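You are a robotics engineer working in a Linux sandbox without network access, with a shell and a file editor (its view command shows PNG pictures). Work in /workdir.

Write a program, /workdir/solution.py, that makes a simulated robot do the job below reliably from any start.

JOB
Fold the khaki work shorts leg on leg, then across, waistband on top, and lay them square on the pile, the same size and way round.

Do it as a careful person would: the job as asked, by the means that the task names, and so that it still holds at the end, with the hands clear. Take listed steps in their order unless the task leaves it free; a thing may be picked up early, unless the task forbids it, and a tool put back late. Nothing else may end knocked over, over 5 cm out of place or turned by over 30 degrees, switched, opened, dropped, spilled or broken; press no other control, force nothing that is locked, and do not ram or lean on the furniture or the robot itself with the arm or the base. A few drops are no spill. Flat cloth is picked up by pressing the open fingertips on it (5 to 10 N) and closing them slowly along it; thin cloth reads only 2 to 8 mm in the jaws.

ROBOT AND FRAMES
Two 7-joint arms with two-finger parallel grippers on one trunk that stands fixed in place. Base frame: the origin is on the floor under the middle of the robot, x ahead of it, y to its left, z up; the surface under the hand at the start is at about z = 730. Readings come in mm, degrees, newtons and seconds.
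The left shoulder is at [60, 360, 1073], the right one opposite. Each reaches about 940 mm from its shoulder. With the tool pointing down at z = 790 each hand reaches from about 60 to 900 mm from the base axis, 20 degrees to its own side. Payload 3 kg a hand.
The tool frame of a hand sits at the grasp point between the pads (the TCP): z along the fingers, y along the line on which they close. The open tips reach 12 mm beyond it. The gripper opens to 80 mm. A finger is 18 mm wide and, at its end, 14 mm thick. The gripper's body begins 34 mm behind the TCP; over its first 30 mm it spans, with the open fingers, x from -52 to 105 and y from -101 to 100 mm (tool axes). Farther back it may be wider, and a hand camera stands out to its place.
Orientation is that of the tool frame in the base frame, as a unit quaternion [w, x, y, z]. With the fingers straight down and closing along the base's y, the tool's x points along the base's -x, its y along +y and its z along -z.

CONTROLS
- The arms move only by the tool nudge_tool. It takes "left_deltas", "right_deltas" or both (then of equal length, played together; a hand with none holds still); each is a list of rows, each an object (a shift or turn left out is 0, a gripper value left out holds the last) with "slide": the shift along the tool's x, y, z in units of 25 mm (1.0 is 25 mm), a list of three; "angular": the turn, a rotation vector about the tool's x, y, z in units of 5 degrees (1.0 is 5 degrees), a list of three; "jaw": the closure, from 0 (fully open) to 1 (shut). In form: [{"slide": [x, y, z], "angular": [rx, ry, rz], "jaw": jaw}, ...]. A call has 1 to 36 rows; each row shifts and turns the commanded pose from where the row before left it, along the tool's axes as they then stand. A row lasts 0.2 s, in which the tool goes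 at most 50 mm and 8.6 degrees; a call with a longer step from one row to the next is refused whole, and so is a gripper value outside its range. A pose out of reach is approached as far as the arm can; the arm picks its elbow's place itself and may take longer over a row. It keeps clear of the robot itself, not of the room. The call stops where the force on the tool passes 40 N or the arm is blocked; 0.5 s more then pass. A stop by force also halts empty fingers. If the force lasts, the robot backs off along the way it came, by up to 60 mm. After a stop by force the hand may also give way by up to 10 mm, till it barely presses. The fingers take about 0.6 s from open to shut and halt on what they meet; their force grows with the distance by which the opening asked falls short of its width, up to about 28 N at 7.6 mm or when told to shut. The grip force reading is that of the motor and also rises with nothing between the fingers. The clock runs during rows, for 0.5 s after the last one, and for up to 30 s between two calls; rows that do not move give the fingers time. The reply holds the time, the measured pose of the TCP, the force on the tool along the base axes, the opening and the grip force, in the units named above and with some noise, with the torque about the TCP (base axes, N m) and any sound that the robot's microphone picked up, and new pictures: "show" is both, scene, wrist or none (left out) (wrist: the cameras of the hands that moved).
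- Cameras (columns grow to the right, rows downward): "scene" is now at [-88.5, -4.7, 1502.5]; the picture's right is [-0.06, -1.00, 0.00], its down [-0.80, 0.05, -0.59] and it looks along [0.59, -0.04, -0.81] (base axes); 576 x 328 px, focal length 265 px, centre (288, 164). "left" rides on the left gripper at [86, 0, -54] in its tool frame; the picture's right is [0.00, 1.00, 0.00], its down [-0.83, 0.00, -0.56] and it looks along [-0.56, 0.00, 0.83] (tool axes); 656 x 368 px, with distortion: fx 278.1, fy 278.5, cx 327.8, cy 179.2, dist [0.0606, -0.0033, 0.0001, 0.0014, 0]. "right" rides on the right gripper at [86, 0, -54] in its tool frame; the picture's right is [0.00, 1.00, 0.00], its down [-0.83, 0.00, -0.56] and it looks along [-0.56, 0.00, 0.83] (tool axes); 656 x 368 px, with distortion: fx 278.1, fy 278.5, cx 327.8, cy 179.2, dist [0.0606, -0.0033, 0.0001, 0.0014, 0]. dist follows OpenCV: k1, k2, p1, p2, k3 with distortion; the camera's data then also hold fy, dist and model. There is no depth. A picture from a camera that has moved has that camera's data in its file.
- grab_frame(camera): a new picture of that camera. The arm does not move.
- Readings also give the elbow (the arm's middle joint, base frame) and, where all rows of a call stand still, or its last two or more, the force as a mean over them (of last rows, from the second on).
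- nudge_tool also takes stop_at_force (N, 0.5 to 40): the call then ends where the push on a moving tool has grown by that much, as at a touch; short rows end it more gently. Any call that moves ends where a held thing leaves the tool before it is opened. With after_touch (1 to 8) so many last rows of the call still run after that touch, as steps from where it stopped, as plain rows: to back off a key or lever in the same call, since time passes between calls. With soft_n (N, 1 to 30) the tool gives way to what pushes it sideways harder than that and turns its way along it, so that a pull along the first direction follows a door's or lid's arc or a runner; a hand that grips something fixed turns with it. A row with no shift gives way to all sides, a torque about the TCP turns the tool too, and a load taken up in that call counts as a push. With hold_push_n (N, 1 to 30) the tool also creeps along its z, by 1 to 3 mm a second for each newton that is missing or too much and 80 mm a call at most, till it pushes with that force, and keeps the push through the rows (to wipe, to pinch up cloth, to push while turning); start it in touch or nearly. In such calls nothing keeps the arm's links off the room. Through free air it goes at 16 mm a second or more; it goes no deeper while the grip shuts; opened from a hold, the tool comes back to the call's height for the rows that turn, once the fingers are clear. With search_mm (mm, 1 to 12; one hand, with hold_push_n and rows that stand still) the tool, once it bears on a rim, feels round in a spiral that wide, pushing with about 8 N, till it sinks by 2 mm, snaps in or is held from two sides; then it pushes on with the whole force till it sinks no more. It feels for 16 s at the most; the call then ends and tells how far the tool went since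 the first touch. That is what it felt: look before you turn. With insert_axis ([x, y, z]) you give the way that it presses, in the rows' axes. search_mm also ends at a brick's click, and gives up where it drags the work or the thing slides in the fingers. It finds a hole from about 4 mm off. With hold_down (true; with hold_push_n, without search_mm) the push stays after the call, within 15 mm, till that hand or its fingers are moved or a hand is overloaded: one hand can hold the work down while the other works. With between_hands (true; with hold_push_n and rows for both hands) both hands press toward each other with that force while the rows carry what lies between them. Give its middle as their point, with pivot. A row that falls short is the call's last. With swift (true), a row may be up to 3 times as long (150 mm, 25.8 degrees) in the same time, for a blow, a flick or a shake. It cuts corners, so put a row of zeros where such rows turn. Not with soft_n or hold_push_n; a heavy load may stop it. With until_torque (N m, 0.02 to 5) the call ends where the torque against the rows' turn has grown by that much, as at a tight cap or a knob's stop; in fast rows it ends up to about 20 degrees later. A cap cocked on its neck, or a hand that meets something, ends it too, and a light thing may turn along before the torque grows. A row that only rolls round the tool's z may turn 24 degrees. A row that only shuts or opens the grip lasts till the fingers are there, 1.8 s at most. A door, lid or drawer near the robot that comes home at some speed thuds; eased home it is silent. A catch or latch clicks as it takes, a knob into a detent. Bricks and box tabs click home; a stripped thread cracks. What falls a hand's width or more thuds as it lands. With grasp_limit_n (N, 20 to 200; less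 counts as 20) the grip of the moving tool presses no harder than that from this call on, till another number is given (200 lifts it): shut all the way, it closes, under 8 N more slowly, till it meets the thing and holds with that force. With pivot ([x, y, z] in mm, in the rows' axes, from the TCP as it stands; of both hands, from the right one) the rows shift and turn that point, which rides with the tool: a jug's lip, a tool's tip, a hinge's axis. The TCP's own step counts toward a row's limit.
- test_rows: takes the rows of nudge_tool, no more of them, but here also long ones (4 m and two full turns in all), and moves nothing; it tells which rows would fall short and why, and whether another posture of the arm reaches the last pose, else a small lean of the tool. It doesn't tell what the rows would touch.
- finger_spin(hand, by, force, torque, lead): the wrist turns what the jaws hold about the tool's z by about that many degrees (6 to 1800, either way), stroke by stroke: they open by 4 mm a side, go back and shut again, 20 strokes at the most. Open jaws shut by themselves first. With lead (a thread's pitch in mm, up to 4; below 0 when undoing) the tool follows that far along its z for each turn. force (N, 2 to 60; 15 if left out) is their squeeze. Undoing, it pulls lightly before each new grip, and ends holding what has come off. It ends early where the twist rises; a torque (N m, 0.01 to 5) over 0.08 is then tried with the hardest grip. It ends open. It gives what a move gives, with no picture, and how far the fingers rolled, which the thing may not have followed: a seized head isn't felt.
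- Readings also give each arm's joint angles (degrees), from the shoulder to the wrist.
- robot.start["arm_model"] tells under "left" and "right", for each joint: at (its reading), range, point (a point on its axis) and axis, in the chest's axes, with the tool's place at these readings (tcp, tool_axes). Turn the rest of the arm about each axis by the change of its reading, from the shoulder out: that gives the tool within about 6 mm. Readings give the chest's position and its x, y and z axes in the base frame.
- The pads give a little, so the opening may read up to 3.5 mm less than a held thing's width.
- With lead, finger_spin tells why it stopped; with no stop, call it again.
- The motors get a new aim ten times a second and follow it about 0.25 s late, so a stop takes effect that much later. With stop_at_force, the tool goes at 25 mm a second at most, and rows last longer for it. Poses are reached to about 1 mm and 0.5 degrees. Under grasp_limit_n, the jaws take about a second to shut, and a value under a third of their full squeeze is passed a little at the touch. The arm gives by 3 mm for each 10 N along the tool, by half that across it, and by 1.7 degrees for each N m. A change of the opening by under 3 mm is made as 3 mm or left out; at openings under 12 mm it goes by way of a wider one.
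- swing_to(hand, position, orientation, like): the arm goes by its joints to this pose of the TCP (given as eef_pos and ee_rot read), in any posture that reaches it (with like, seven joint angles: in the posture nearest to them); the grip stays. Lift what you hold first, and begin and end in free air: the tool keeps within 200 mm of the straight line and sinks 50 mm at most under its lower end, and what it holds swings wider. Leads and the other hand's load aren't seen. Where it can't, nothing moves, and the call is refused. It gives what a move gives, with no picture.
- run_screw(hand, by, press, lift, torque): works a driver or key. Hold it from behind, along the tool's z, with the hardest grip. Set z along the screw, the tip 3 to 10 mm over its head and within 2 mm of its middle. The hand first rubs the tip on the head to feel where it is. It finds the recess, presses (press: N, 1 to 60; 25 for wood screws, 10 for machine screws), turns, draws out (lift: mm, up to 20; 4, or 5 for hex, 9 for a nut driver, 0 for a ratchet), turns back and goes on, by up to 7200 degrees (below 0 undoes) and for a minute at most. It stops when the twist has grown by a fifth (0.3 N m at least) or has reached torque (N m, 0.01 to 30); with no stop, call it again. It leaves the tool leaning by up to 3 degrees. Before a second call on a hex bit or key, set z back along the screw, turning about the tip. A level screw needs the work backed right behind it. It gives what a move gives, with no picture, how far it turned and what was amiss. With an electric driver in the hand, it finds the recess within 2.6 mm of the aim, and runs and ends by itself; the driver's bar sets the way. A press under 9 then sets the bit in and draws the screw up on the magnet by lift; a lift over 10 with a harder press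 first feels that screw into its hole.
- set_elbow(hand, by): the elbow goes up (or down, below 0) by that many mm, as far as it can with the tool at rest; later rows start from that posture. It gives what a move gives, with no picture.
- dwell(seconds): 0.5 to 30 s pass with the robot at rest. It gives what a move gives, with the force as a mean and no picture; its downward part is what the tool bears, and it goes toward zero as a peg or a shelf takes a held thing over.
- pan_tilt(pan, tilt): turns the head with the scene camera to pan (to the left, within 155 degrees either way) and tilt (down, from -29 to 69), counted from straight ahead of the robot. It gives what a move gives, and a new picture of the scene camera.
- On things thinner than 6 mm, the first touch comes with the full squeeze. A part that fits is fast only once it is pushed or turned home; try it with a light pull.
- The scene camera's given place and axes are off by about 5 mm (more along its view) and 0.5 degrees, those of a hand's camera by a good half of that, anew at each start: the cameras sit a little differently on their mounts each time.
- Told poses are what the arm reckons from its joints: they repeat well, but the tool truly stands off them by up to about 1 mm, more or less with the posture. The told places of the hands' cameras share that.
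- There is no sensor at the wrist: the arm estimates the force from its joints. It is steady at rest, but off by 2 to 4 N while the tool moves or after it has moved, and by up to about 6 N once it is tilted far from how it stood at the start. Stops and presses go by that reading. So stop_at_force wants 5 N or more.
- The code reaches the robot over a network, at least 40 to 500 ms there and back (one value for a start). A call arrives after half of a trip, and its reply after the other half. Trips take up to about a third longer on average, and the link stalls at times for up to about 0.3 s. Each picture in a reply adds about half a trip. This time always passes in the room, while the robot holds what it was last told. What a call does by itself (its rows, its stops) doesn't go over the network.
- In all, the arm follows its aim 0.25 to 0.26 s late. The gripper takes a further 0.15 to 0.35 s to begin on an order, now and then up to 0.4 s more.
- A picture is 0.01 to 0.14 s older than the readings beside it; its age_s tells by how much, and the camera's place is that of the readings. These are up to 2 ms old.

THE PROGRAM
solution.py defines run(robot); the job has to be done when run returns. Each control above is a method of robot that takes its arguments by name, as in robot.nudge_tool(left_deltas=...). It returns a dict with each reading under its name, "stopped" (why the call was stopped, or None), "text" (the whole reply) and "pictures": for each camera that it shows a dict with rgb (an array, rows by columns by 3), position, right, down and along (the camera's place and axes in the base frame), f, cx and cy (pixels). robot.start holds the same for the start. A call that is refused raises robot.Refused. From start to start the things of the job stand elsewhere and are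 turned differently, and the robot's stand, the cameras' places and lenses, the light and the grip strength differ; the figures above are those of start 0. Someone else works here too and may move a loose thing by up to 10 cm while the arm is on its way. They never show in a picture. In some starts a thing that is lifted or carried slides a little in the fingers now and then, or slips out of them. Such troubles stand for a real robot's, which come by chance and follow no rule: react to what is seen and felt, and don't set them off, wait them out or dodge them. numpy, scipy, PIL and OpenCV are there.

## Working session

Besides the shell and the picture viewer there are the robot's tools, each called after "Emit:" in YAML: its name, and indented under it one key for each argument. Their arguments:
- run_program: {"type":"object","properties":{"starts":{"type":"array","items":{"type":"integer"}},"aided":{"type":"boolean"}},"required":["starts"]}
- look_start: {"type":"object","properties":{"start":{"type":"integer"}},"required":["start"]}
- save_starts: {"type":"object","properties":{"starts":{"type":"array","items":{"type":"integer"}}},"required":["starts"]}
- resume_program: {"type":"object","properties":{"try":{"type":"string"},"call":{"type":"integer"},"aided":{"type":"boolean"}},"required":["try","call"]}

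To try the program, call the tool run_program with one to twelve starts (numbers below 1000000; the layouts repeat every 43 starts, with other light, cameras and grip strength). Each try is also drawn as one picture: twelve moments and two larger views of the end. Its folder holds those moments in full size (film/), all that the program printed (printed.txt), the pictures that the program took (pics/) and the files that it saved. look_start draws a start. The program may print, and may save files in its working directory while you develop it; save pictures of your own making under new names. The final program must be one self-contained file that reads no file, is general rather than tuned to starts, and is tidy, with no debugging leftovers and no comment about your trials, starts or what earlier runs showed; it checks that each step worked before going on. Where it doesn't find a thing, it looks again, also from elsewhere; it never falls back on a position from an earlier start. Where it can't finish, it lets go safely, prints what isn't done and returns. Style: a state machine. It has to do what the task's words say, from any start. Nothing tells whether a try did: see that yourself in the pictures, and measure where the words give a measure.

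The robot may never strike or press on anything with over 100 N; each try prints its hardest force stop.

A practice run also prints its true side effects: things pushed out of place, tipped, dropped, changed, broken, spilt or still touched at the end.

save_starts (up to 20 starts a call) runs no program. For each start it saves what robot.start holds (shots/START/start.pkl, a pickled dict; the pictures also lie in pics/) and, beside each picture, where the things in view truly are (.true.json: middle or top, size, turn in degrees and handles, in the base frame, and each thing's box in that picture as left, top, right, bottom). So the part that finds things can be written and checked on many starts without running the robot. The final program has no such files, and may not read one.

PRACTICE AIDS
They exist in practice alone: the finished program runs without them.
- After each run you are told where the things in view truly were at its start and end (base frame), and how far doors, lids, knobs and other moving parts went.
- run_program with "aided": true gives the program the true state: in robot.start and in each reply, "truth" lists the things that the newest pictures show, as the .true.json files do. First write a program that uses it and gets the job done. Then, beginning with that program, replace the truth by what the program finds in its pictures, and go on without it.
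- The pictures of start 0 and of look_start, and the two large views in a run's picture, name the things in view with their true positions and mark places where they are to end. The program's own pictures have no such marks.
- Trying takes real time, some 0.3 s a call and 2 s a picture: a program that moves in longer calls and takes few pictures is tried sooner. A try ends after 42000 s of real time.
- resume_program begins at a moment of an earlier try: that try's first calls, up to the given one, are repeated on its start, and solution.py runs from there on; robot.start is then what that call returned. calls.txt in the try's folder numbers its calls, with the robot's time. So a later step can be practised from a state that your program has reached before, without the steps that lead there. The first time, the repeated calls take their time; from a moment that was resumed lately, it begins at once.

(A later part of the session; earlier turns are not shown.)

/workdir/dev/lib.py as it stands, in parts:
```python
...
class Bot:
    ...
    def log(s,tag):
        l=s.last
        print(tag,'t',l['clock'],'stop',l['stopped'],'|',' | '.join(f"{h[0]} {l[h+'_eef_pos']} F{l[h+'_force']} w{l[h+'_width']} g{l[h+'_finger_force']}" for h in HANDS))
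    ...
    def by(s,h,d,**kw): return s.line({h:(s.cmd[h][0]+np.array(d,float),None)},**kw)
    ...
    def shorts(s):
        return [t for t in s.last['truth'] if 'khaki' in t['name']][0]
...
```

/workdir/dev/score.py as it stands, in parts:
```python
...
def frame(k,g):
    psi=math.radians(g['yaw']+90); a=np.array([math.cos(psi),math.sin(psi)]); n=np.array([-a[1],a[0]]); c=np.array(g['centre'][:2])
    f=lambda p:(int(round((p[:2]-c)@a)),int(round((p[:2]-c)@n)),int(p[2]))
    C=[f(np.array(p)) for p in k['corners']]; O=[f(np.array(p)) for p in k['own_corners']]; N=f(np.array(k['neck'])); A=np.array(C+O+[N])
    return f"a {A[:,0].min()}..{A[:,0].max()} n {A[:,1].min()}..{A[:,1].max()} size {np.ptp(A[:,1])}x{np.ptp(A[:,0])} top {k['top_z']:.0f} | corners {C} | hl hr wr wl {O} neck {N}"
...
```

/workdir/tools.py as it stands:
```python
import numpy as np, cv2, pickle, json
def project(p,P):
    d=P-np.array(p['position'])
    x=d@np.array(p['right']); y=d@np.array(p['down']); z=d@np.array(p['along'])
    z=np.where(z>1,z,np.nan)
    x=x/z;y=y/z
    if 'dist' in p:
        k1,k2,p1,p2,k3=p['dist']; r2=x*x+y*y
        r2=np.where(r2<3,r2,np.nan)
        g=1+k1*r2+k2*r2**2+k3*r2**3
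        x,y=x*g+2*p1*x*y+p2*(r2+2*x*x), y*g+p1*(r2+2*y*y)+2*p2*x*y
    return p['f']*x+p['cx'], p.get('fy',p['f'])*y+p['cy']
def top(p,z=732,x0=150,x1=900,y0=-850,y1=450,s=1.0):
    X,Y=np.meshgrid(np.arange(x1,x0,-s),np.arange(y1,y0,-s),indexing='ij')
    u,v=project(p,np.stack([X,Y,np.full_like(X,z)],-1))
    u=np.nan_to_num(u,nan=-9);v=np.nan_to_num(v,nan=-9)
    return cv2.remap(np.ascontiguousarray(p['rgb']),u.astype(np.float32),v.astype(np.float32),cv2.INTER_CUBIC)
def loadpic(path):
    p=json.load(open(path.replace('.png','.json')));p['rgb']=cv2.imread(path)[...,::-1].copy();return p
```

View /workdir/m0.png

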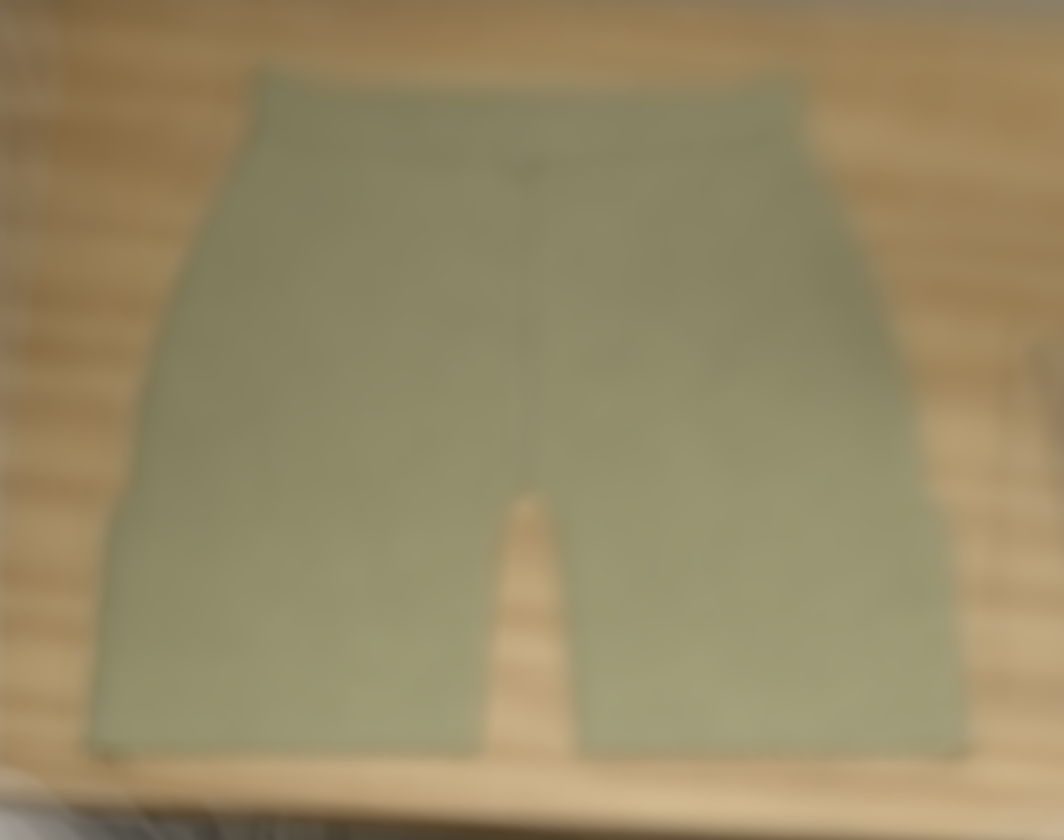

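```bash
cd /workdir; mkdir -p src; cat > src/a_head.py <<'E'
"""Fold the khaki shorts leg on leg, then across, and lay them square on the pile.

The left leg is folded onto the right one by its two outer corners. Both hands then pinch the
piece along the line of the cross fold, lift it so that it hangs double, and lay it down on the
pile from the far edge to the near one. A pile that the left hand cannot reach is drawn nearer
first and pushed back to its place afterwards.

Lengths are in mm, angles in degrees, forces in N. A garment's own frame has x toward its
waistband and y to the left.
"""
import math

import cv2
import numpy as np
from scipy.spatial.transform import Rotation

HANDS = ("left", "right")
TABLE_Z = 730
SHOULDERS = {"left": np.array([60.0, 360.0, 1073.0]), "right": np.array([60.0, -360.0, 1073.0])}


class Trouble(Exception):
    """A step did not work out."""


# ---------------------------------------------------------------- geometry

def turn(axis, degrees):
    """Rotation matrix about the axis "x", "y" or "z"."""
    return Rotation.from_euler(axis, degrees, degrees=True).as_matrix()


def fingers_down(yaw=0.0, lean=0.0):
    """Tool axes with the hand camera facing the heading yaw and the tips leaning that way."""
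    return turn("z", yaw) @ turn("y", -lean) @ np.diag([-1.0, 1.0, -1.0])


def within_reach(hand, position, axes):
    """Whether the arm gets to this tool pose without being fully stretched."""
    to_flange = position - 207 * axes[:, 2] - SHOULDERS[hand]
    along = to_flange @ axes[:, 2]
    across = math.sqrt(to_flange @ to_flange - along ** 2)
    return math.hypot(across - 88, along) < 705


class Place:
    """Where a flat thing lies: its origin and its heading."""

    def __init__(self, xy, yaw):
        self.xy = np.array(xy[:2], float)
        self.yaw = float(yaw)
        self.axes = turn("z", yaw)

    def at(self, x, y, z=0.0):
        """A point of the thing's own frame, in the base frame."""
        return self.axes @ [x, y, z] + [*self.xy, 0.0]

    def to_base(self, points):
        return points @ self.axes.T + [*self.xy, 0.0]

    def to_own(self, points):
        return (points - np.array([*self.xy, 0.0])) @ self.axes

    def shifted(self, by):
        return Place(self.xy + by[:2], self.yaw)


class Outline:
    """Evenly spread points on a thing's rim, given anticlockwise as (x, y, height over the table)."""

    SPACING = 5.0

    def __init__(self, corners):
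        corners = np.array(corners, float) + [0, 0, TABLE_Z]
        points, normals = [], []
        for start, end in zip(corners, corners[1:]):
            dx, dy = (end - start)[:2]
            length = math.hypot(dx, dy)
            count = max(1, round(length / self.SPACING))
            points += [start + (end - start) * (i + 0.5) / count for i in range(count)]
            normals += [[dy / length, -dx / length, 0.0]] * count
        self.points, self.normals = np.array(points), np.array(normals)


def mirrored(corners):
    return [(x, -y, height) for x, y, height in reversed(corners)]


# The open shorts, from the middle of the waistband.
LENGTH, WAIST, HEM = 479, 196, 317
LEFT_HALF = [(0, 0, 4), (0, 140, 6), (0, WAIST, 13), (-44, 199, 9), (-101, 233, 5), (-167, 260, 4),
             (-217, 273, 4), (-287, 285, 4), (-319, 302, 4), (-LENGTH, HEM, 4), (-LENGTH, 190, 4),
             (-LENGTH, 31, 4), (-307, 14, 4), (-295, 0, 4)]
OPEN_SHORTS = Outline(LEFT_HALF + mirrored(LEFT_HALF)[1:])
LEFT_WAIST, RIGHT_WAIST = Outline(LEFT_HALF[:6]), Outline(mirrored(LEFT_HALF[:6]))
LEFT_HEM, RIGHT_HEM = Outline(LEFT_HALF[8:11]), Outline(mirrored(LEFT_HALF[8:11]))

# The shorts folded leg on leg, in the same frame.
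FOLD_EDGE = -7
HALVED_SHORTS = Outline([(0, -WAIST, 22), (0, FOLD_EDGE, 18), (-295, FOLD_EDGE, 8)]
                        + mirrored(LEFT_HALF[3:-1]) + [(0, -WAIST, 12)])

# The pile, from its middle: the waistband lies at the far edge, the legs show on the right.
PILE_HEIGHT = 32
PILE_FAR, PILE_NEAR, PILE_LEFT, PILE_RIGHT = 135, -133, 153, -150
PILE_RIM = [(130, -37), (PILE_FAR + 5, PILE_LEFT), (-128, PILE_LEFT + 3), (PILE_NEAR, -118),
            (-100, -134), (46, PILE_RIGHT), (63, -132), (62, -56), (90, -39), (130, -37)]
PILE = Outline([(x, y, PILE_HEIGHT - 6) for x, y in PILE_RIM])
FULL_PILE = Outline([(x, y, PILE_HEIGHT + 15) for x, y in PILE_RIM])

E
cat > src/b_vision.py <<'E'

# ---------------------------------------------------------------- vision

class View:
    """One picture, which tells for points of the room whether bare table shows there."""

    FINGERS_ROW = 250

    def __init__(self, picture, on_hand):
        self.camera = picture
        logs = np.log(cv2.GaussianBlur(picture["rgb"].astype(np.float32), (0, 0), 0.8) + 3)
        self.redness = logs[..., 0] - logs[..., 1]
        self.blueness = logs[..., 2] - logs[..., 1]
        if on_hand:
            self.redness[self.FINGERS_ROW:] = np.nan
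        self.wood_level = self._wood_level()

    def _wood_level(self):
        """The redness that parts the wood from cloth in this light."""
        values = self.redness[np.isfinite(self.redness)].clip(-0.15, 0.6)
        level = 0.2
        for _ in range(10):
            low, high = values[values <= level], values[values > level]
            if min(len(low), len(high)) < 100:
                break
            level = min((np.median(low) + np.median(high)) / 2, np.median(low) + 0.16)
        return level

    def sample(self, image, points):
        """The image's values where the points (rows by columns by 3) show, NaN out of sight."""
        camera = self.camera
        rays = points - np.array(camera["position"])
        depth = np.maximum(rays @ np.array(camera["along"]), 1e-3)
        x, y = rays @ np.array(camera["right"]) / depth, rays @ np.array(camera["down"]) / depth
        k1, k2, p1, p2, k3 = camera.get("dist", [0] * 5)
        r2 = np.minimum(x * x + y * y, 4.0)
        gain = 1 + r2 * (k1 + r2 * (k2 + r2 * k3))
        column = camera["cx"] + camera["f"] * (x * gain + 2 * p1 * x * y + p2 * (r2 + 2 * x * x))
        row = camera["cy"] + camera.get("fy", camera["f"]) * (
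            y * gain + 2 * p2 * x * y + p1 * (r2 + 2 * y * y))
        column, row = (np.where(r2 < 4.0, v, -9).astype(np.float32) for v in (column, row))
        return cv2.remap(image, column, row, cv2.INTER_LINEAR, borderValue=math.nan)

    def wood(self, points):
        """1 where the table shows, -1 where something else does, 0 out of sight."""
        return np.nan_to_num(np.tanh((self.sample(self.redness, points) - self.wood_level) / 0.04))


def search(view, outline, guess, spread, twist):
    """The place near the guess at which the outline best parts cloth from wood."""
    cell, band = 3.0, (3.0, 6.0, 9.0)
    middle = outline.points.mean(axis=0)
    radius = int(np.linalg.norm(outline.points - middle, axis=1).max() / cell) + 6
    steps = np.arange(-radius - int(spread / cell), radius + int(spread / cell) + 1) * cell
    grid = np.stack(np.meshgrid(steps, steps, [0.0], indexing="ij"), axis=-1)[:, :, 0]
    centre = guess.to_base(middle)
    wood = view.wood(grid + centre).astype(np.float32)
    best_score, best = -math.inf, guess
    for yaw in guess.yaw + np.linspace(-twist, twist, 2 * math.ceil(twist / 2.5) + 1):
        axes = turn("z", yaw)
        kernel = np.zeros((2 * radius + 1, 2 * radius + 1), np.float32)
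        for offset in band + tuple(-v for v in band):
            cells = (outline.points - middle + offset * outline.normals) @ axes.T / cell
            rows, columns = np.round(cells[:, :2].T).astype(int) + radius
            np.add.at(kernel, (rows, columns), np.sign(offset))
        scores = cv2.matchTemplate(wood, kernel, cv2.TM_CCORR)
        if scores.max() > best_score:
            row, column = np.unravel_index(scores.argmax(), scores.shape)
            found = centre + grid[row + radius, column + radius]
            best_score, best = scores.max(), Place(found - axes @ middle, yaw)
    return best


def rim_offsets(view, outline, place, window):
    """How far outside each point of the outline the cloth ends; NaN where no rim shows."""
    side = 5
    offsets = np.arange(-window - side, window + side) + 0.5
    normals = outline.normals @ place.axes.T
    wood = view.wood(place.to_base(outline.points)[:, None] + offsets[:, None] * normals[:, None])
    sums = np.pad(wood.cumsum(axis=1), ((0, 0), (1, 0)))
    steps = (sums[:, 2 * side:] - 2 * sums[:, side:-side] + sums[:, :-2 * side]) / (2 * side)
    return np.where(steps.max(axis=1) > 0.6, steps.argmax(axis=1) - window, np.nan)


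def locate(views, outline, guess, spread, twist, share=0.5, tolerance=5):
    """The outline's place in the views, or None if less than this share of it is seen to fit."""
    place = search(views[0], outline, guess, spread, twist)
    middle = outline.points.mean(axis=0)
    arms = outline.points - middle
    levers = arms[:, 0] * outline.normals[:, 1] - arms[:, 1] * outline.normals[:, 0]
    effects = np.tile(np.column_stack([outline.normals[:, :2], levers / 100]), (len(views), 1))
    for window in (14, 14, 10, 10, 10):
        offsets = np.concatenate([rim_offsets(view, outline, place, window) for view in views])
        weights = np.nan_to_num(1 / (1 + (offsets / (0.4 * window)) ** 2))
        weighted = effects.T * weights
        dx, dy, twisted = np.linalg.solve(weighted @ effects + np.eye(3),
                                          weighted @ np.nan_to_num(offsets))
        yaw = place.yaw + math.degrees(twisted / 100)
        place = Place(place.to_base(middle + [dx, dy, 0]) - turn("z", yaw) @ middle, yaw)
    fits = (np.abs(offsets) <= tolerance).reshape(len(views), -1).any(axis=0)
    normals = outline.normals[fits, :2]
    pinned_both_ways = np.linalg.eigvalsh(normals.T @ normals)[0] * Outline.SPACING > 15
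    return place if fits.mean() >= share and pinned_both_ways else None

E
cat > dev/tv.py <<'E'
import sys,glob,ast,time; sys.path.insert(0,'/workdir')
from tools import loadpic
exec(open('src/a_head.py').read()+open('src/b_vision.py').read())
def share(views,o,p,tol=5):
    if p is None: return 'None'
    return round(float((np.abs([rim_offsets(v,o,p,10) for v in views])<=tol).any(0).mean()),2)
def err(p,xy,t): return None if p is None else np.round(p.at(*xy)[:2]-t[:2]).astype(int).tolist()
if __name__=='__main__':
  for s in (0,1,2,3,5,6,8,9,11,16,17,18):
    d=f'runs/021_start{s}'; T=ast.literal_eval(open(d+'/printed.txt').readline()); g=[t for t in T if 'grey' in t['name']][0]; k=[t for t in T if 'khaki' in t['name']][0]
    hl,hr,wr,wl=np.array(k['own_corners']); G=lambda c,i:View(loadpic(sorted(glob.glob(d+f'/pics/*_{c}.png'))[i]),c!='scene')
    sc,top,l,r=G('scene',1),G('right',1),G('left',-1),G('right',-1)
    t=time.time(); S=locate([sc],OPEN_SHORTS,Place((800,50),0),300,40,0.5,8); P=locate([sc],PILE,Place((550,-520),0),300,50,0.3,9); t=time.time()-t
    P2=locate([top],PILE,P or Place(g['centre'],0),60,15); W=locate([l],LEFT_WAIST,S,40,3,0.3); H=locate([r],LEFT_HEM,S,40,3,0.3)
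    print(s,f'{t:.1f}s','S',share([sc],OPEN_SHORTS,S,8),err(S,(0,WAIST),wl),err(S,(-LENGTH,HEM),hl),'P',share([sc],PILE,P,9),err(P,(0,0),g['centre']),P and round(P.yaw-g['yaw']-90,1),
      'top',share([top],PILE,P2),err(P2,(0,0),g['centre']),round(P2.yaw-g['yaw']-90,1),'W',share([l],LEFT_WAIST,W),err(W,(0,WAIST),wl),'H',share([r],LEFT_HEM,H),err(H,(-LENGTH,HEM),hl),[round(float(v.wood_level),2) for v in (sc,top,l,r)])
E
python3 dev/tv.py
```

```text
Traceback (most recent call last):
  File "/workdir/dev/tv.py", line 14, in <module>
    P2=locate([top],PILE,P or Place(g['centre'],0),60,15); W=locate([l],LEFT_WAIST,S,40,3,0.3); H=locate([r],LEFT_HEM,S,40,3,0.3)
                                                             ~~~~~~^^^^^^^^^^^^^^^^^^^^^^^^^^^
  File "<string>", line 197, in locate
  File "<string>", line 166, in search
AttributeError: 'NoneType' object has no attribute 'to_base'
```

```bash
cd /workdir; cat > /tmp/d.py <<'E'
import sys; sys.path.insert(0,'/workdir/dev'); __name__='x'
exec(open('dev/tv.py').read())
for s in (0,1,16):
    p=loadpic(f'runs/021_start{s}/pics/002_scene.png'); print({k:v for k,v in p.items() if k!='rgb'} if s==0 else ''); v=View(p,False); print(v.wood_level)
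    S=search(v,OPEN_SHORTS,Place((800,50),0),300,40); print(S.xy,S.yaw); o=rim_offsets(v,OPEN_SHORTS,S,14); print(np.isnan(o).mean(),o[::12])
E
python3 /tmp/d.py
```

```text
{'position': [-88.9, -18.7, 1504.7], 'right': [-0.2413, -0.9704, 0.0], 'down': [-0.7646, 0.1902, -0.6158], 'along': [0.5976, -0.1486, -0.7879], 'f': 265.4, 'cx': 288.0, 'cy': 164.0, 'age_s': 0.053}
0.18535042
[ 7.87733114e+02 -7.68769608e-01] 2.5
0.48717948717948717 [nan nan nan nan  8.  7.  7.  7.  7. nan  3.  1.  7. nan nan nan  4. -2.
 -2. -3. -4. -6. -7.  2.  2.  1. nan nan  7. nan nan  5.  2.  1. nan nan
 nan nan nan]

0.123419404
[779.60106966 107.60060413] 7.5
0.3888888888888889 [nan nan nan nan -1. -1.  2.  2.  2.  1.  2.  2.  1.  1.  0. nan  1. -4.
 -3. -2. -4. -5. -5.  1.  1.  1.  1. nan  4.  5. nan nan nan nan  2. nan
 nan nan nan]

0.24218047
[829.7331136  125.23123039] 2.5
0.40384615384615385 [nan nan nan nan  0.  0.  1.  3.  2.  1.  1.  1.  1.  1. nan  1.  1. -6.
 -6. -4. -1. -1. -3.  0.  0. -1. nan nan  0. nan nan  0. -2. -2. nan nan
 nan nan nan]
```

```bash
cd /workdir; python3 - <<'E'
s=open('src/b_vision.py').read()
s=s.replace("""        self.camera = picture
""","""        self.camera = picture
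        self.blur = 5 if on_hand else 14
""")
s=s.replace("cell, band = 3.0, (3.0, 6.0, 9.0)","cell, band = 3.0, (0.5 * view.blur, view.blur, 1.5 * view.blur)")
s=s.replace(".max() / cell) + 6",".max() / cell) + 9")
s=s.replace("    side = 5\n","    side = view.blur\n")
s=s.replace("share=0.5, tolerance=5)","share=0.5)")
s=s.replace("<= tolerance)","<= views[0].blur)")
open('src/b_vision.py','w').write(s)
s=open('dev/tv.py').read()
s=s.replace("0.5,8)","0.5)").replace("0.3,9)","0.3)").replace("S,40,3","S,50,3").replace("S,8)","S,14)").replace("P,9)","P,14)")
open('dev/tv.py','w').write(s)
E
python3 dev/tv.py
```

```text
0 0.3s S 1.0 [11, 24] [11, 20] P 0.94 [9, 21] 0.0 top 0.94 [-5, 0] -0.5 W 0.77 [-3, 2] H 0.82 [-3, 4] [0.19, 0.21, 0.29, 0.27]
1 0.3s S 0.99 [6, -5] [6, -2] P 1.0 [-7, -4] -0.0 top 1.0 [-5, -3] -0.4 W 0.8 [1, 0] H 0.84 [0, 3] [0.12, 0.12, 0.15, 0.17]
2 0.3s S 1.0 [13, -6] [13, -5] P 1.0 [5, -11] -0.1 top 0.98 [-7, 1] -0.8 W 0.8 [1, -4] H 0.86 [-1, 6] [0.17, 0.13, 0.22, 0.18]
3 0.2s S 0.97 [0, 15] [-1, 14] P 0.94 [-7, 30] -0.5 top 0.99 [-1, 1] -0.7 W 0.8 [3, -2] H 0.82 [-1, 3] [0.11, 0.13, 0.17, 0.19]
5 0.2s S 0.97 [-3, 0] [-3, 1] P 0.99 [-11, 10] -0.4 top 0.86 [2, 1] -0.3 W 0.79 [-2, -1] H 0.84 [3, 0] [0.15, 0.18, 0.23, 0.24]
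6 0.3s S 0.98 [6, 4] [5, 2] P 0.98 [-1, 12] 0.0 top 0.94 [0, 2] 0.5 W 0.8 [1, 1] H 0.82 [0, 2] [0.14, 0.15, 0.14, 0.21]
8 0.2s S 0.97 [2, 3] [2, 4] P 0.94 [-11, 11] -1.6 top 0.99 [-4, 0] -1.1 W 0.79 [0, -3] H 0.81 [-2, 4] [0.14, 0.16, 0.21, 0.22]
9 0.2s S 0.99 [1, 6] [2, 6] P 1.0 [-9, 10] -0.4 top 0.97 [0, -1] -0.5 W 0.79 [-2, 0] H 0.84 [0, -2] [0.09, 0.16, 0.2, 0.23]
11 0.2s S 0.98 [-3, 5] [-4, 1] P 0.99 [-7, 10] 0.8 top 1.0 [-3, -2] 0.3 W 0.79 [0, 1] H 0.84 [-2, 2] [0.16, 0.11, 0.19, 0.16]
16 0.3s S 0.99 [6, -3] [6, -2] P 0.99 [-3, 1] -0.5 top 0.97 [-2, 1] -1.4 W 0.8 [2, 1] H 0.86 [1, 5] [0.24, 0.18, 0.19, 0.25]
17 0.2s S 0.99 [-1, 12] [-2, 9] P 1.0 [-5, 13] -0.2 top 1.0 [2, 0] -0.3 W 0.8 [6, -1] H 0.86 [2, 2] [0.13, 0.16, 0.19, 0.21]
18 0.2s S 0.98 [-4, 10] [-4, 9] P 0.98 [-14, 22] -0.5 top 0.8 [-2, -3] 0.3 W 0.79 [-1, 1] H 0.84 [-3, 2] [0.13, 0.15, 0.2, 0.21]
```

```bash
cd /workdir; python3 - <<'E'
s=open('src/b_vision.py').read()
s=s.replace("""    FINGERS_ROW = 250

""","").replace("""        if on_hand:
            self.redness[self.FINGERS_ROW:] = np.nan
""","").replace("self.redness[np.isfinite(self.redness)].clip","self.redness.clip")
open('src/b_vision.py','w').write(s)
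s=open('src/a_head.py').read()
s=s.replace('''"""Whether the arm gets to this tool pose without being fully stretched."""''','''"""Whether the arm gets to this tool pose without being fully stretched or fully bent."""''')
s=s.replace("return math.hypot(across - 88, along) < 705\n",'''return 225 < math.hypot(across - 88, along) < 705


def reachable(waypoints):
    return all(within_reach(hand, *pose) for poses in waypoints for hand, pose in poses.items())


def moved(pose, by):
    return pose[0] + by, pose[1]
''')
s=s.replace('TABLE_Z = 730\n','TABLE_Z = 730\nUP = np.array([0.0, 0.0, 1.0])\n')
open('src/a_head.py','w').write(s)
E
cat > src/c_arms.py <<'E'

# ---------------------------------------------------------------- arms

class Arms:
    """Moves the hands through waypoints, each a dict of hand: (position, axes)."""

    MAX_ROWS = 36

    def __init__(self, robot):
        self.robot = robot
        self.readings = robot.start

    def pose(self, hand):
        w, x, y, z = self.readings[hand + "_ee_rot"]
        return (np.array(self.readings[hand + "_eef_pos"], float),
                Rotation.from_quat([x, y, z, w]).as_matrix())

    def holds_cloth(self, hand, thickness=1.0):
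        return thickness <= self.readings[hand + "_width"] < 20

    def view(self, camera):
        self.readings = self.robot.grab_frame(camera=camera)
        return View(self.readings["pictures"][camera], camera in HANDS)

    def move(self, *waypoints, step=30, slack=10, opening=None, **options):
        path = self._path(waypoints, step)
        calls = math.ceil(len(path) / self.MAX_ROWS)
        for part in np.array_split(np.array(path, dtype=object), calls):
            rows = {hand + "_deltas": self._rows(hand, part, opening) for hand in part[0]}
            self.readings = self.robot.nudge_tool(**rows, **options)
            if self.readings["stopped"]:
                raise Trouble(f"a move was stopped: {self.readings['stopped']}")
            for hand, (position, _) in part[-1].items():
                if np.linalg.norm(self.pose(hand)[0] - position) > slack:
                    raise Trouble(f"the {hand} hand did not get to {position.round()}")

    def _path(self, waypoints, step):
        """The waypoints cut into steps that one row can make."""
        path = [{hand: self.pose(hand) for hand in waypoints[0]}]
        for goal in waypoints:
            start = path[-1]
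            shifts = {hand: goal[hand][0] - start[hand][0] for hand in start}
            turns = {hand: Rotation.from_matrix(start[hand][1].T @ goal[hand][1]) for hand in start}
            count = max(1, *(math.ceil(np.linalg.norm(shift) / step) for shift in shifts.values()),
                        *(math.ceil(math.degrees(t.magnitude()) / 6.5) for t in turns.values()))
            for share in np.arange(1, count + 1) / count:
                path.append({hand: (position + share * shifts[hand], axes @ Rotation.from_rotvec(
                    share * turns[hand].as_rotvec()).as_matrix())
                    for hand, (position, axes) in start.items()})
        return path[1:]

    def _rows(self, hand, path, opening):
        position, axes = self.pose(hand)
        jaw = {} if opening is None else {"jaw": 1 - opening / 80}
        rows = []
        for poses in path:
            goal, goal_axes = poses[hand]
            angles = Rotation.from_matrix(axes.T @ goal_axes).as_rotvec(degrees=True)
            rows.append({"slide": (axes.T @ (goal - position) / 25).tolist(),
                         "angular": (angles / 5).tolist(), **jaw})
            position, axes = goal, goal_axes
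        return rows

    def set_jaws(self, hands, openings, **options):
        rows = [{"jaw": float(1 - opening / 80)} for opening in openings]
        self.readings = self.robot.nudge_tool(**{hand + "_deltas": rows for hand in hands}, **options)

    def pinch(self, poses, opening):
        """Press the open fingertips on the cloth under these poses and close them along it."""
        self.move({hand: moved(pose, 35 * UP) for hand, pose in poses.items()}, opening=opening)
        self.move(poses)
        self.set_jaws(poses, [opening] * 10, hold_push_n=7)
        self.set_jaws(poses, [*np.linspace(opening, 0, 6)[1:], 0], hold_push_n=7)
        self.set_jaws(poses, [0, 0])

E
cat > src/d_plan.py <<'E'

# ---------------------------------------------------------------- plans

CORNER_ANGLE = 40
WAIST_BITE, HEM_BITE = 50, 50


def waist_grip(shorts):
    """The left hand takes the left end of the waistband from the side."""
    return shorts.at(-22, WAIST, TABLE_Z + 22), fingers_down(shorts.yaw, 15)


def hem_grip(shorts):
    """The right hand takes the left leg's outer corner across its tip, leaning as its reach needs."""
    position = shorts.at(-LENGTH + 8, HEM - 9, TABLE_Z + 20)
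    for lean in (-12, -6, 0, 6, 12, 17, 21):
        axes = fingers_down(shorts.yaw + CORNER_ANGLE, lean)
        if within_reach("right", position, axes):
            break
    return (position, axes), lean


class LegFold:
    """The arcs on which the two held corners go over onto the right half of the shorts."""

    RAISED, LOOKING = 1 / 3, 2 / 3

    def __init__(self, waist, hem, hem_lean):
        """waist and hem are the shorts' place as seen at either of the two right corners."""
        self.waist, self.hem, self.hem_lean = waist, hem, hem_lean
        side = waist.at(0, -WAIST) - hem.at(-LENGTH, -HEM)
        self.yaw = math.degrees(math.atan2(side[1], side[0]) - math.atan2(HEM - WAIST, LENGTH))
        for self.end_lean in np.arange(min(hem_lean, 0), -30, -4):
            if all(within_reach("right", *self.poses(t)["right"]) for t in (0.75, 0.85, 0.92, 1)):
                break

    def poses(self, phase):
        over, rise = (1 - math.cos(math.pi * phase)) / 2, math.sin(math.pi * phase)
        height = TABLE_Z + 18 + 12 * phase
        waist = self.waist.at(-22 + 4 * over + 3 * rise, (WAIST - 24) - (2 * WAIST - 42) * over,
                              height + 110 * rise)
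        hem = self.hem.at(-LENGTH + 20 - 3 * rise, (HEM - 22) - (2 * HEM - 44) * over,
                          height + 170 * rise)
        hem_axes = turn("z", self.yaw) @ turn("x", 20 * over) @ fingers_down(
            CORNER_ANGLE * (1 - 2 * over), self.hem_lean + (self.end_lean - self.hem_lean) * over)
        return {"left": (waist, fingers_down(self.yaw, 15 + 6 * over)), "right": (hem, hem_axes)}

    def arc(self, start, end):
        return [self.poses(t) for t in np.linspace(start, end, round(12 * abs(end - start)) + 1)[1:]]

    def dragged(self, distance):
        """The same fold with the shorts drawn to the left; the hem lags to keep the arms apart."""
        by = np.array([-0.1 * distance, distance])
        return LegFold(self.waist.shifted(by), self.hem.shifted(by * [0, 0.7]), self.hem_lean)

    def taut(self):
        """The raised hands just far enough to the left for the cloth to pull."""
        poses, left = self.poses(self.RAISED), turn("z", self.yaw)[:, 1]
        return {"left": moved(poses["left"], 38 * left), "right": moved(poses["right"], 65 * left)}

    def drag_needed(self, pile, margin):
        """How far the shorts have to go left, for the left hand's reach and to clear the pile."""
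        pile_rim = pile.to_base(PILE.points)[:, :2]
        for distance in range(0, 200, 10):
            fold = self.dragged(distance - margin)
            seam = np.vstack([fold.waist.to_base(RIGHT_WAIST.points),
                              fold.hem.to_base(RIGHT_HEM.points)])[:, :2]
            beside = np.abs(seam[:, None, 0] - pile_rim[None, :, 0]) < 20
            gaps = (seam[:, None, 1] - pile_rim[None, :, 1])[beside]
            if within_reach("left", *fold.poses(1)["left"]) and np.all(gaps > 10):
                break
        return distance


CROSS_FOLD, SPLAY, SPAN = 261, 2, 207


def cross_grips(shorts, height):
    """Both hands astride the line of the cross fold, near its two ends."""
    left = shorts.at(-CROSS_FOLD, FOLD_EDGE - 28, TABLE_Z + height)
    axes = turn("z", shorts.yaw - SPLAY)
    return {"left": (left, axes @ fingers_down(-90, 15)),
            "right": (left - SPAN * axes[:, 1], axes @ fingers_down(90))}


def laying_path(pile):
    """The hands' way from over the pile down to its near edge.

    The shorts hang askew at first, the right hand higher, so that they touch down with their far
    left corner while the left hand stays well short of it; they come level as they are laid.
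    """
    end = pile.at(PILE_NEAR + 23, PILE_LEFT - 23, TABLE_Z + PILE_HEIGHT + 42)
    path = []
    for height, ahead, skew in ((215, 185, 30), (170, 155, 30), (140, 125, 25), (110, 102, 19.5),
                                (80, 80, 14), (40, 40, 7), (0, 0, 0)):
        axes = turn("z", pile.yaw - SPLAY + skew) @ turn("x", -skew)
        left = end + ahead * axes[:, 0] + height * UP
        tilted = axes @ turn("y", -30)
        path.append({"left": (left, tilted @ fingers_down(-90, 35)),
                     "right": (left - (SPAN + 3) * axes[:, 1], tilted @ fingers_down(90))})
    return path


DRAW_ANGLE = 20


def pile_shift_needed(pile, margin):
    """The shortest shift, to the left and a little nearer, that brings the pile within reach."""
    way = turn("z", pile.yaw + DRAW_ANGLE)[:, 1]
    for distance in range(0, 300, 5):
        path = laying_path(pile.shifted(distance * way))
        if all(within_reach("left", *poses["left"]) for poses in path):
            break
    return (distance + margin) * way if distance else np.zeros(3)


def view_of_pile(pile):
    """The right hand's pose that puts its camera straight over the pile."""
    axes = fingers_down(pile.yaw + 90, -25)
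    return {"right": (pile.at(0, 0, TABLE_Z + 470) - axes @ [86, 0, -54], axes)}


PARKED = {"left": (np.array([560.0, 400.0, 1080.0]), fingers_down()),
          "right": (np.array([560.0, -400.0, 1080.0]), fingers_down())}

E
cat > /tmp/d.py <<'E'
exec(''.join(open('src/'+f).read() for f in ('a_head.py','b_vision.py','c_arms.py','d_plan.py')))
import json,glob,time
def wd(hand,position,axes):
    t = position - 207 * axes[:, 2] - SHOULDERS[hand]; a=t@axes[:,2]; return round(math.hypot(math.sqrt(t@t-a*a)-88,a))
for i in range(20):
    T=[]
    for f in glob.glob(f'shots/{i}/pics/*.true.json'): T+=json.load(open(f))['things']
    g=[t for t in T if 'grey' in t['name']]
    if i==6: g=[dict(centre=[595,-625],yaw=-84)]
    if i==9: g=[dict(centre=[563,-493],yaw=-70)]
    hl,hr,wr,wl=np.array([t for t in T if 'khaki' in t['name']][0]['own_corners']); n=hl-hr
    S=Place((wl+wr)/2,math.degrees(math.atan2(n[1],n[0]))-90); P=Place(g[0]['centre'],g[0]['yaw']+90)
    t=time.time(); sh=pile_shift_needed(P,10); hg,lean=hem_grip(S); F=LegFold(S.shifted([0,24]),S.shifted([0,12]),lean); D=F.drag_needed(P.shifted(sh),15); t=time.time()-t; F2=F.dragged(D)
    path=laying_path(P.shifted(sh)); ta=F2.taut()
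    print(i,f'{t:.1f}s psi',P.yaw,'shift',round(np.linalg.norm(sh)),'lean',lean,F2.end_lean,'hem',wd('right',*hg),'waist',wd('left',*waist_grip(S)),'drag',D,'taut',ta['right'][0].round()[:2],wd('right',*ta['right']),wd('left',*ta['left']),'land',wd('left',*F2.poses(1)['left']),'layL',[wd('left',*p['left']) for p in path[::3]],'R',[wd('right',*p['right']) for p in path[::3]],'view',wd('right',*view_of_pile(P)['right']))
E
python3 /tmp/d.py
```

```text
0 0.0s psi 1.0 shift 0 lean -12 -12 hem 625 waist 588 drag 100 taut [297. 251.] 587 552 land 694 layL [587, 617, 638] R [373, 299, 251] view 378
1 0.0s psi 0.0 shift 0 lean -12 -12 hem 701 waist 552 drag 10 taut [288. 276.] 608 548 land 696 layL [624, 651, 668] R [396, 328, 279] view 396
2 0.0s psi -9.0 shift 20 lean -12 -12 hem 671 waist 576 drag 60 taut [298. 273.] 606 554 land 690 layL [692, 693, 678] R [498, 405, 306] view 511
3 0.0s psi -3.0 shift 120 lean -12 -12 hem 580 waist 603 drag 150 taut [294. 235.] 573 546 land 691 layL [673, 688, 689] R [469, 392, 316] view 519
4 0.0s psi -1.0 shift 0 lean -12 -12 hem 625 waist 588 drag 100 taut [297. 251.] 587 552 land 694 layL [665, 683, 687] R [474, 399, 323] view 473
5 0.0s psi -6.0 shift 0 lean 6 0 hem 702 waist 646 drag 130 taut [378. 383.] 693 615 land 698 layL [668, 675, 668] R [479, 390, 300] view 485
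6 0.0s psi 6.0 shift 85 lean -12 -12 hem 645 waist 635 drag 170 taut [344. 299.] 652 581 land 695 layL [644, 674, 693] R [463, 400, 342] view 496
7 0.0s psi -4.0 shift 0 lean -12 -12 hem 671 waist 576 drag 60 taut [298. 273.] 606 554 land 690 layL [667, 678, 674] R [479, 395, 309] view 482
8 0.0s psi -21.0 shift 30 lean -6 -10 hem 699 waist 568 drag 10 taut [300. 288.] 606 559 land 693 layL [698, 675, 640] R [521, 401, 273] view 551
9 0.0s psi 20.0 shift 0 lean 17 -8 hem 703 waist 562 drag 0 taut [299. 347.] 619 549 land 659 layL [581, 628, 672] R [440, 392, 358] view 425
10 0.0s psi -10.0 shift 30 lean 0 0 hem 697 waist 612 drag 70 taut [343. 331.] 644 588 land 696 layL [693, 693, 678] R [488, 395, 298] view 504
11 0.0s psi 2.0 shift 0 lean 0 0 hem 697 waist 616 drag 80 taut [347. 337.] 651 591 land 696 layL [685, 698, 697] R [548, 469, 378] view 544
12 0.0s psi -11.0 shift 0 lean -12 -12 hem 671 waist 576 drag 60 taut [298. 273.] 606 554 land 690 layL [649, 656, 647] R [414, 322, 242] view 428
13 0.0s psi 16.0 shift 0 lean 6 0 hem 700 waist 553 drag 0 taut [291. 323.] 607 545 land 671 layL [585, 629, 666] R [436, 383, 342] view 424
14 0.0s psi -13.0 shift 0 lean -6 -6 hem 705 waist 608 drag 80 taut [339. 328.] 656 583 land 693 layL [638, 640, 627] R [413, 312, 225] view 433
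15 0.0s psi 2.0 shift 50 lean -12 -12 hem 580 waist 603 drag 150 taut [294. 235.] 573 546 land 691 layL [661, 683, 693] R [477, 407, 337] view 493
16 0.0s psi 17.0 shift 0 lean 17 0 hem 700 waist 611 drag 40 taut [349. 359.] 640 595 land 695 layL [510, 553, 590] R [429, 357, 296] view 428
17 0.0s psi -22.0 shift 115 lean -12 -12 hem 671 waist 576 drag 60 taut [298. 273.] 606 554 land 690 layL [697, 672, 637] R [522, 399, 270] view 552
18 0.0s psi 24.0 shift 30 lean -12 -12 hem 671 waist 576 drag 60 taut [298. 273.] 606 554 land 690 layL [586, 640, 694] R [398, 365, 359] view 399
19 0.0s psi 2.0 shift 0 lean -12 -12 hem 671 waist 576 drag 60 taut [299. 273.] 607 554 land 691 layL [652, 675, 686] R [466, 395, 327] view 462
```

```bash
cd /workdir; cat > src/e_job.py <<'E'

# ---------------------------------------------------------------- the job

class Job:
    """The state machine. Each state does one step, checks it and returns the next state."""

    def __init__(self, robot):
        self.robot = robot
        self.arms = Arms(robot)
        self.shorts = self.pile = self.pile_home = self.fold = None

    def run(self):
        state = self.survey
        while state:
            state = state()

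    def survey(self):
        """Find the shorts and the pile with the head camera."""
        self.arms.move(PARKED, step=40, opening=80)
        for pan in (-14, 0, -28):
            self.arms.readings = self.robot.pan_tilt(pan=pan, tilt=52)
            view = View(self.arms.readings["pictures"]["scene"], on_hand=False)
            self.shorts = locate([view], OPEN_SHORTS, Place((800, 50), 0), 300, 40, share=0.8)
            self.pile = locate([view], PILE, Place((550, -520), 0), 300, 50, share=0.7)
            if self.shorts and self.pile:
                return self.take_corners
        raise Trouble("the shorts and the pile were not found")

    def corner_seen(self, hand, outline, guess):
        place = locate([self.arms.view(hand)], outline, guess, 50, 6, share=0.25)
        if not place:
            raise Trouble(f"the {hand} hand does not see its corner of the shorts")
        return place

    def take_corners(self):
        """Pinch the left leg's hem corner and then the waistband's left end."""
        arms, shorts = self.arms, self.shorts
        waist, (hem, _) = waist_grip(shorts), hem_grip(shorts)
        over_waist = moved(waist, shorts.axes @ [-20, 0, 100])
        arms.move({"left": moved(over_waist, 50 * UP), "right": (np.array([450.0, 0.0, 950.0]), hem[1])},
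                  {"left": over_waist, "right": moved(hem, shorts.axes @ [13, -15, 100])}, step=40)
        at_hem = self.corner_seen("right", LEFT_HEM, shorts)
        hem, lean = hem_grip(at_hem)
        arms.pinch({"right": hem}, HEM_BITE)
        arms.move({"right": hem})
        at_waist = self.corner_seen("left", LEFT_WAIST, shorts)
        arms.pinch({"left": waist_grip(at_waist)}, WAIST_BITE)
        if not all(arms.holds_cloth(hand) for hand in HANDS):
            raise Trouble("a corner was missed")
        left = shorts.axes[:, 1]
        self.fold = LegFold(at_waist.shifted(24 * left), at_hem.shifted(12 * left), lean)
        arms.move(*self.fold.arc(0, LegFold.RAISED))
        return self.fold_over

    def fold_over(self):
        """Draw the shorts to the left if need be, carry the corners over and look for their mates."""
        arms, fold = self.arms, self.fold
        distance = fold.drag_needed(self.pile.shifted(pile_shift_needed(self.pile, 25)), margin=15)
        if distance > 15:
            fold = fold.dragged(distance)
            arms.move(fold.taut(), step=15, slack=30)
        arms.move(*fold.arc(LegFold.RAISED, LegFold.LOOKING))
        self.fold = LegFold(self.corner_seen("left", RIGHT_WAIST, fold.waist),
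                            self.corner_seen("right", RIGHT_HEM, fold.hem), fold.hem_lean)
        return self.land_corners

    def land_corners(self):
        arms, fold = self.arms, self.fold
        arms.move(*fold.arc(LegFold.LOOKING, 1))
        arms.set_jaws(HANDS, [80, 80])
        end, axes = fold.poses(1), turn("z", fold.yaw)
        arms.move({"left": moved(end["left"], axes @ [0, 0, 50]),
                   "right": moved(end["right"], axes @ [-10, -15, 50])}, slack=40)
        arms.move({"left": moved(end["left"], [-120, 60, 180]),
                   "right": (np.array([450.0, -200.0, 930.0]), end["right"][1])}, step=40)
        self.shorts = Place(fold.waist.xy, fold.yaw)
        return self.bring_pile

    def look_at_pile(self, outline):
        self.arms.move({**PARKED, **view_of_pile(self.pile)}, step=40)
        view = self.arms.view("right")
        pile = locate([view], outline, self.pile, 110, 20, share=0.6)
        if not pile:
            raise Trouble("the pile was not found")
        self.pile = pile
        return view

    def bring_pile(self):
        """Measure the pile and, if it is out of the left hand's reach, draw it nearer."""
        self.look_at_pile(PILE)
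        self.pile_home = self.pile_home or self.pile
        shift = pile_shift_needed(self.pile, 10)
        if not shift.any():
            return self.take_across
        arms = self.arms
        press = self.pile.at(-5, 5, TABLE_Z + PILE_HEIGHT + 19), fingers_down(self.pile.yaw + 90)
        arms.move({"right": moved(press, 60 * UP)}, {"right": press})
        arms.set_jaws(["right"], [80] * 10, hold_push_n=15)
        arms.move({"right": moved(arms.pose("right"), 1.1 * shift)}, step=6, slack=20, hold_push_n=15)
        arms.move({"right": moved(arms.pose("right"), 80 * UP)})
        self.pile = self.pile.shifted(shift)
        return self.bring_pile

    def take_across(self):
        """Check the first fold, pinch all layers along the cross fold and lift them."""
        arms, shorts = self.arms, self.shorts
        arms.move({"left": (shorts.at(-CROSS_FOLD, 0, 1050), fingers_down(shorts.yaw - 90)),
                   "right": (shorts.at(-CROSS_FOLD, -270, 1050), fingers_down(shorts.yaw + 90))}, step=40)
        views = [arms.view(hand) for hand in HANDS]
        shorts = locate(views, HALVED_SHORTS, shorts, 110, 15, share=0.6)
        if not shorts:
            raise Trouble("the legs do not lie on each other")
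        self.shorts = shorts
        arms.move(cross_grips(shorts, 120), step=40)
        arms.pinch(cross_grips(shorts, 30), 80)
        arms.move(cross_grips(shorts, 320), step=25)
        if not all(arms.holds_cloth(hand, 5) for hand in HANDS):
            raise Trouble("not all layers were caught")
        return self.lay_on_pile

    def lay_on_pile(self):
        arms = self.arms
        path = laying_path(self.pile)
        arms.move(path[0], step=25)
        arms.view("right")
        arms.move(*path[1:], step=20)
        arms.set_jaws(HANDS, [40, 40])
        arms.move({hand: moved(pose, 20 * UP - 60 * pose[1][:, 2]) for hand, pose in path[-1].items()},
                  slack=40)
        arms.move({hand: moved(pose, self.pile.axes @ [60, 60 * (hand == "left"), 170])
                   for hand, pose in path[-1].items()}, opening=80, slack=40)
        return self.check_laying

    def check_laying(self):
        pile = self.pile
        self.arms.move({**PARKED, **view_of_pile(pile)}, step=40)
        self.arms.view("right")
        return self.return_pile

    def return_pile(self):
        """Push a pile that was drawn nearer back to its place, by the side of its lowest garment."""
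        arms, pile = self.arms, self.pile
        way = np.append(self.pile_home.xy - pile.xy, 0)
        distance = np.linalg.norm(way)
        if distance < 20:
            return self.finish
        forward, left, _ = way @ pile.axes
        reach = PILE_LEFT + 22
        touch = (pile.at(np.clip(reach * forward / left, -70, 70), reach, TABLE_Z + 20),
                 fingers_down(pile.yaw + 90, -30))
        start = moved(touch, -30 * way / distance)
        arms.move({"right": moved(start, 130 * UP)}, {"right": start})
        arms.move({"right": moved(touch, way)}, step=8)
        back = moved(touch, way * (1 - 30 / distance))
        arms.move({"right": back}, {"right": moved(back, 130 * UP)})
        self.pile = self.pile_home
        self.look_at_pile(FULL_PILE)
        return self.return_pile

    def finish(self):
        self.arms.move(PARKED, step=40)
        return None


def run(robot):
    Job(robot).run()
E
cat > dev/hook.py <<'E'


# ---- dev hook
import os, functools
def variant(name):
    for i in range(1000):
        try: os.mkdir(f'/tmp/var_{name}_{i}'); print('variant',i); return i
        except FileExistsError: pass
TR={}
def _r(v): return tuple(int(round(x)) for x in v)
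def _keep(r):
    for t in r.get('truth') or []:
        for k in ('khaki','grey'):
            if k in t['name']: TR[k]=t
def _garment(k):
    hl,hr,wr,wl=np.array(k['own_corners']); d=wr-hr
    S=Place(wr,math.degrees(math.atan2(d[1],d[0])-math.atan2(HEM-WAIST,LENGTH))); S=Place(S.at(0,WAIST),S.yaw)
    return S,f"yaw {S.yaw:.1f} at {_r(S.xy)} wl-wr {_r(S.to_own(wl)-S.to_own(wr))} hl-hr {_r(S.to_own(hl)-S.to_own(hr))} neck {_r(S.to_own(np.array(k['neck'])))} top {k['top_z']:.0f}"
def _onpile():
    k,g=TR['khaki'],TR['grey']; P=Place(g['centre'],g['yaw']+90); f=lambda p:_r(P.to_own(np.array(p)))
    C=[f(p) for p in k['corners']]; O=[f(p) for p in k['own_corners']]; N=f(k['neck']); A=np.array(C+O+[N])
    return f"a {A[:,0].min()}..{A[:,0].max()} n {A[:,1].min()}..{A[:,1].max()} size {np.ptp(A[:,1])}x{np.ptp(A[:,0])} top {k['top_z']:.0f} C {C} hl,hr,wr,wl {O} neck {N}"
_view=Arms.view
def view(self,camera):
    v=_view(self,camera); _keep(self.readings); return v
Arms.view=view
_locate=locate
def locate(views,outline,*a,**k):
    p=_locate(views,outline,*a,**k); name=[n for n,v in globals().items() if v is outline][0]
    if p is None: print('  ',name,'NONE'); return p
    sh=(np.abs([rim_offsets(v,outline,p,10) for v in views])<=views[0].blur).any(0).mean(); e=''
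    c={'LEFT_HEM':(0,-LENGTH,HEM),'RIGHT_HEM':(1,-LENGTH,-HEM),'RIGHT_WAIST':(2,0,-WAIST),'LEFT_WAIST':(3,0,WAIST)}.get(name)
    if c and 'khaki' in TR: e=f" err {_r(p.at(*c[1:])[:2]-TR['khaki']['own_corners'][c[0]][:2])} moved {_r(p.at(*c[1:])[:2]-a[0].at(*c[1:])[:2])}"
    if 'PILE' in name and 'grey' in TR: e=f" err {_r(p.xy-TR['grey']['centre'][:2])} {p.yaw-TR['grey']['yaw']-90:.1f}"
    if name=='HALVED_SHORTS' and 'khaki' in TR: e=' TRUE '+_garment(TR['khaki'])[1]
    if name!='OPEN_SHORTS': print('  ',name,_r(p.xy),f'{p.yaw:.1f} sh {sh:.2f}{e}')
    return p
def _wrap(name):
    f=getattr(Job,name)
    @functools.wraps(f)
    def g(self):
        n=f(self); r=self.arms.readings
        if name in ('take_corners','fold_over','take_across'): print(name,r['clock'],'w',r['left_width'],r['right_width'])
        if name=='check_laying' and 'grey' in TR: print('RESULT',r['clock'],_onpile())
        return n
    setattr(Job,name,g)
for _n in ('take_corners','fold_over','take_across','check_laying'): _wrap(_n)
E
cat > dev/build.sh <<'E'
#!/bin/bash
cd /workdir; cat src/[a-e]_*.py "$@" > solution.py; python3 -m py_compile solution.py
E
chmod +x dev/build.sh; dev/build.sh dev/hook.py
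```

```text
(no output)
```

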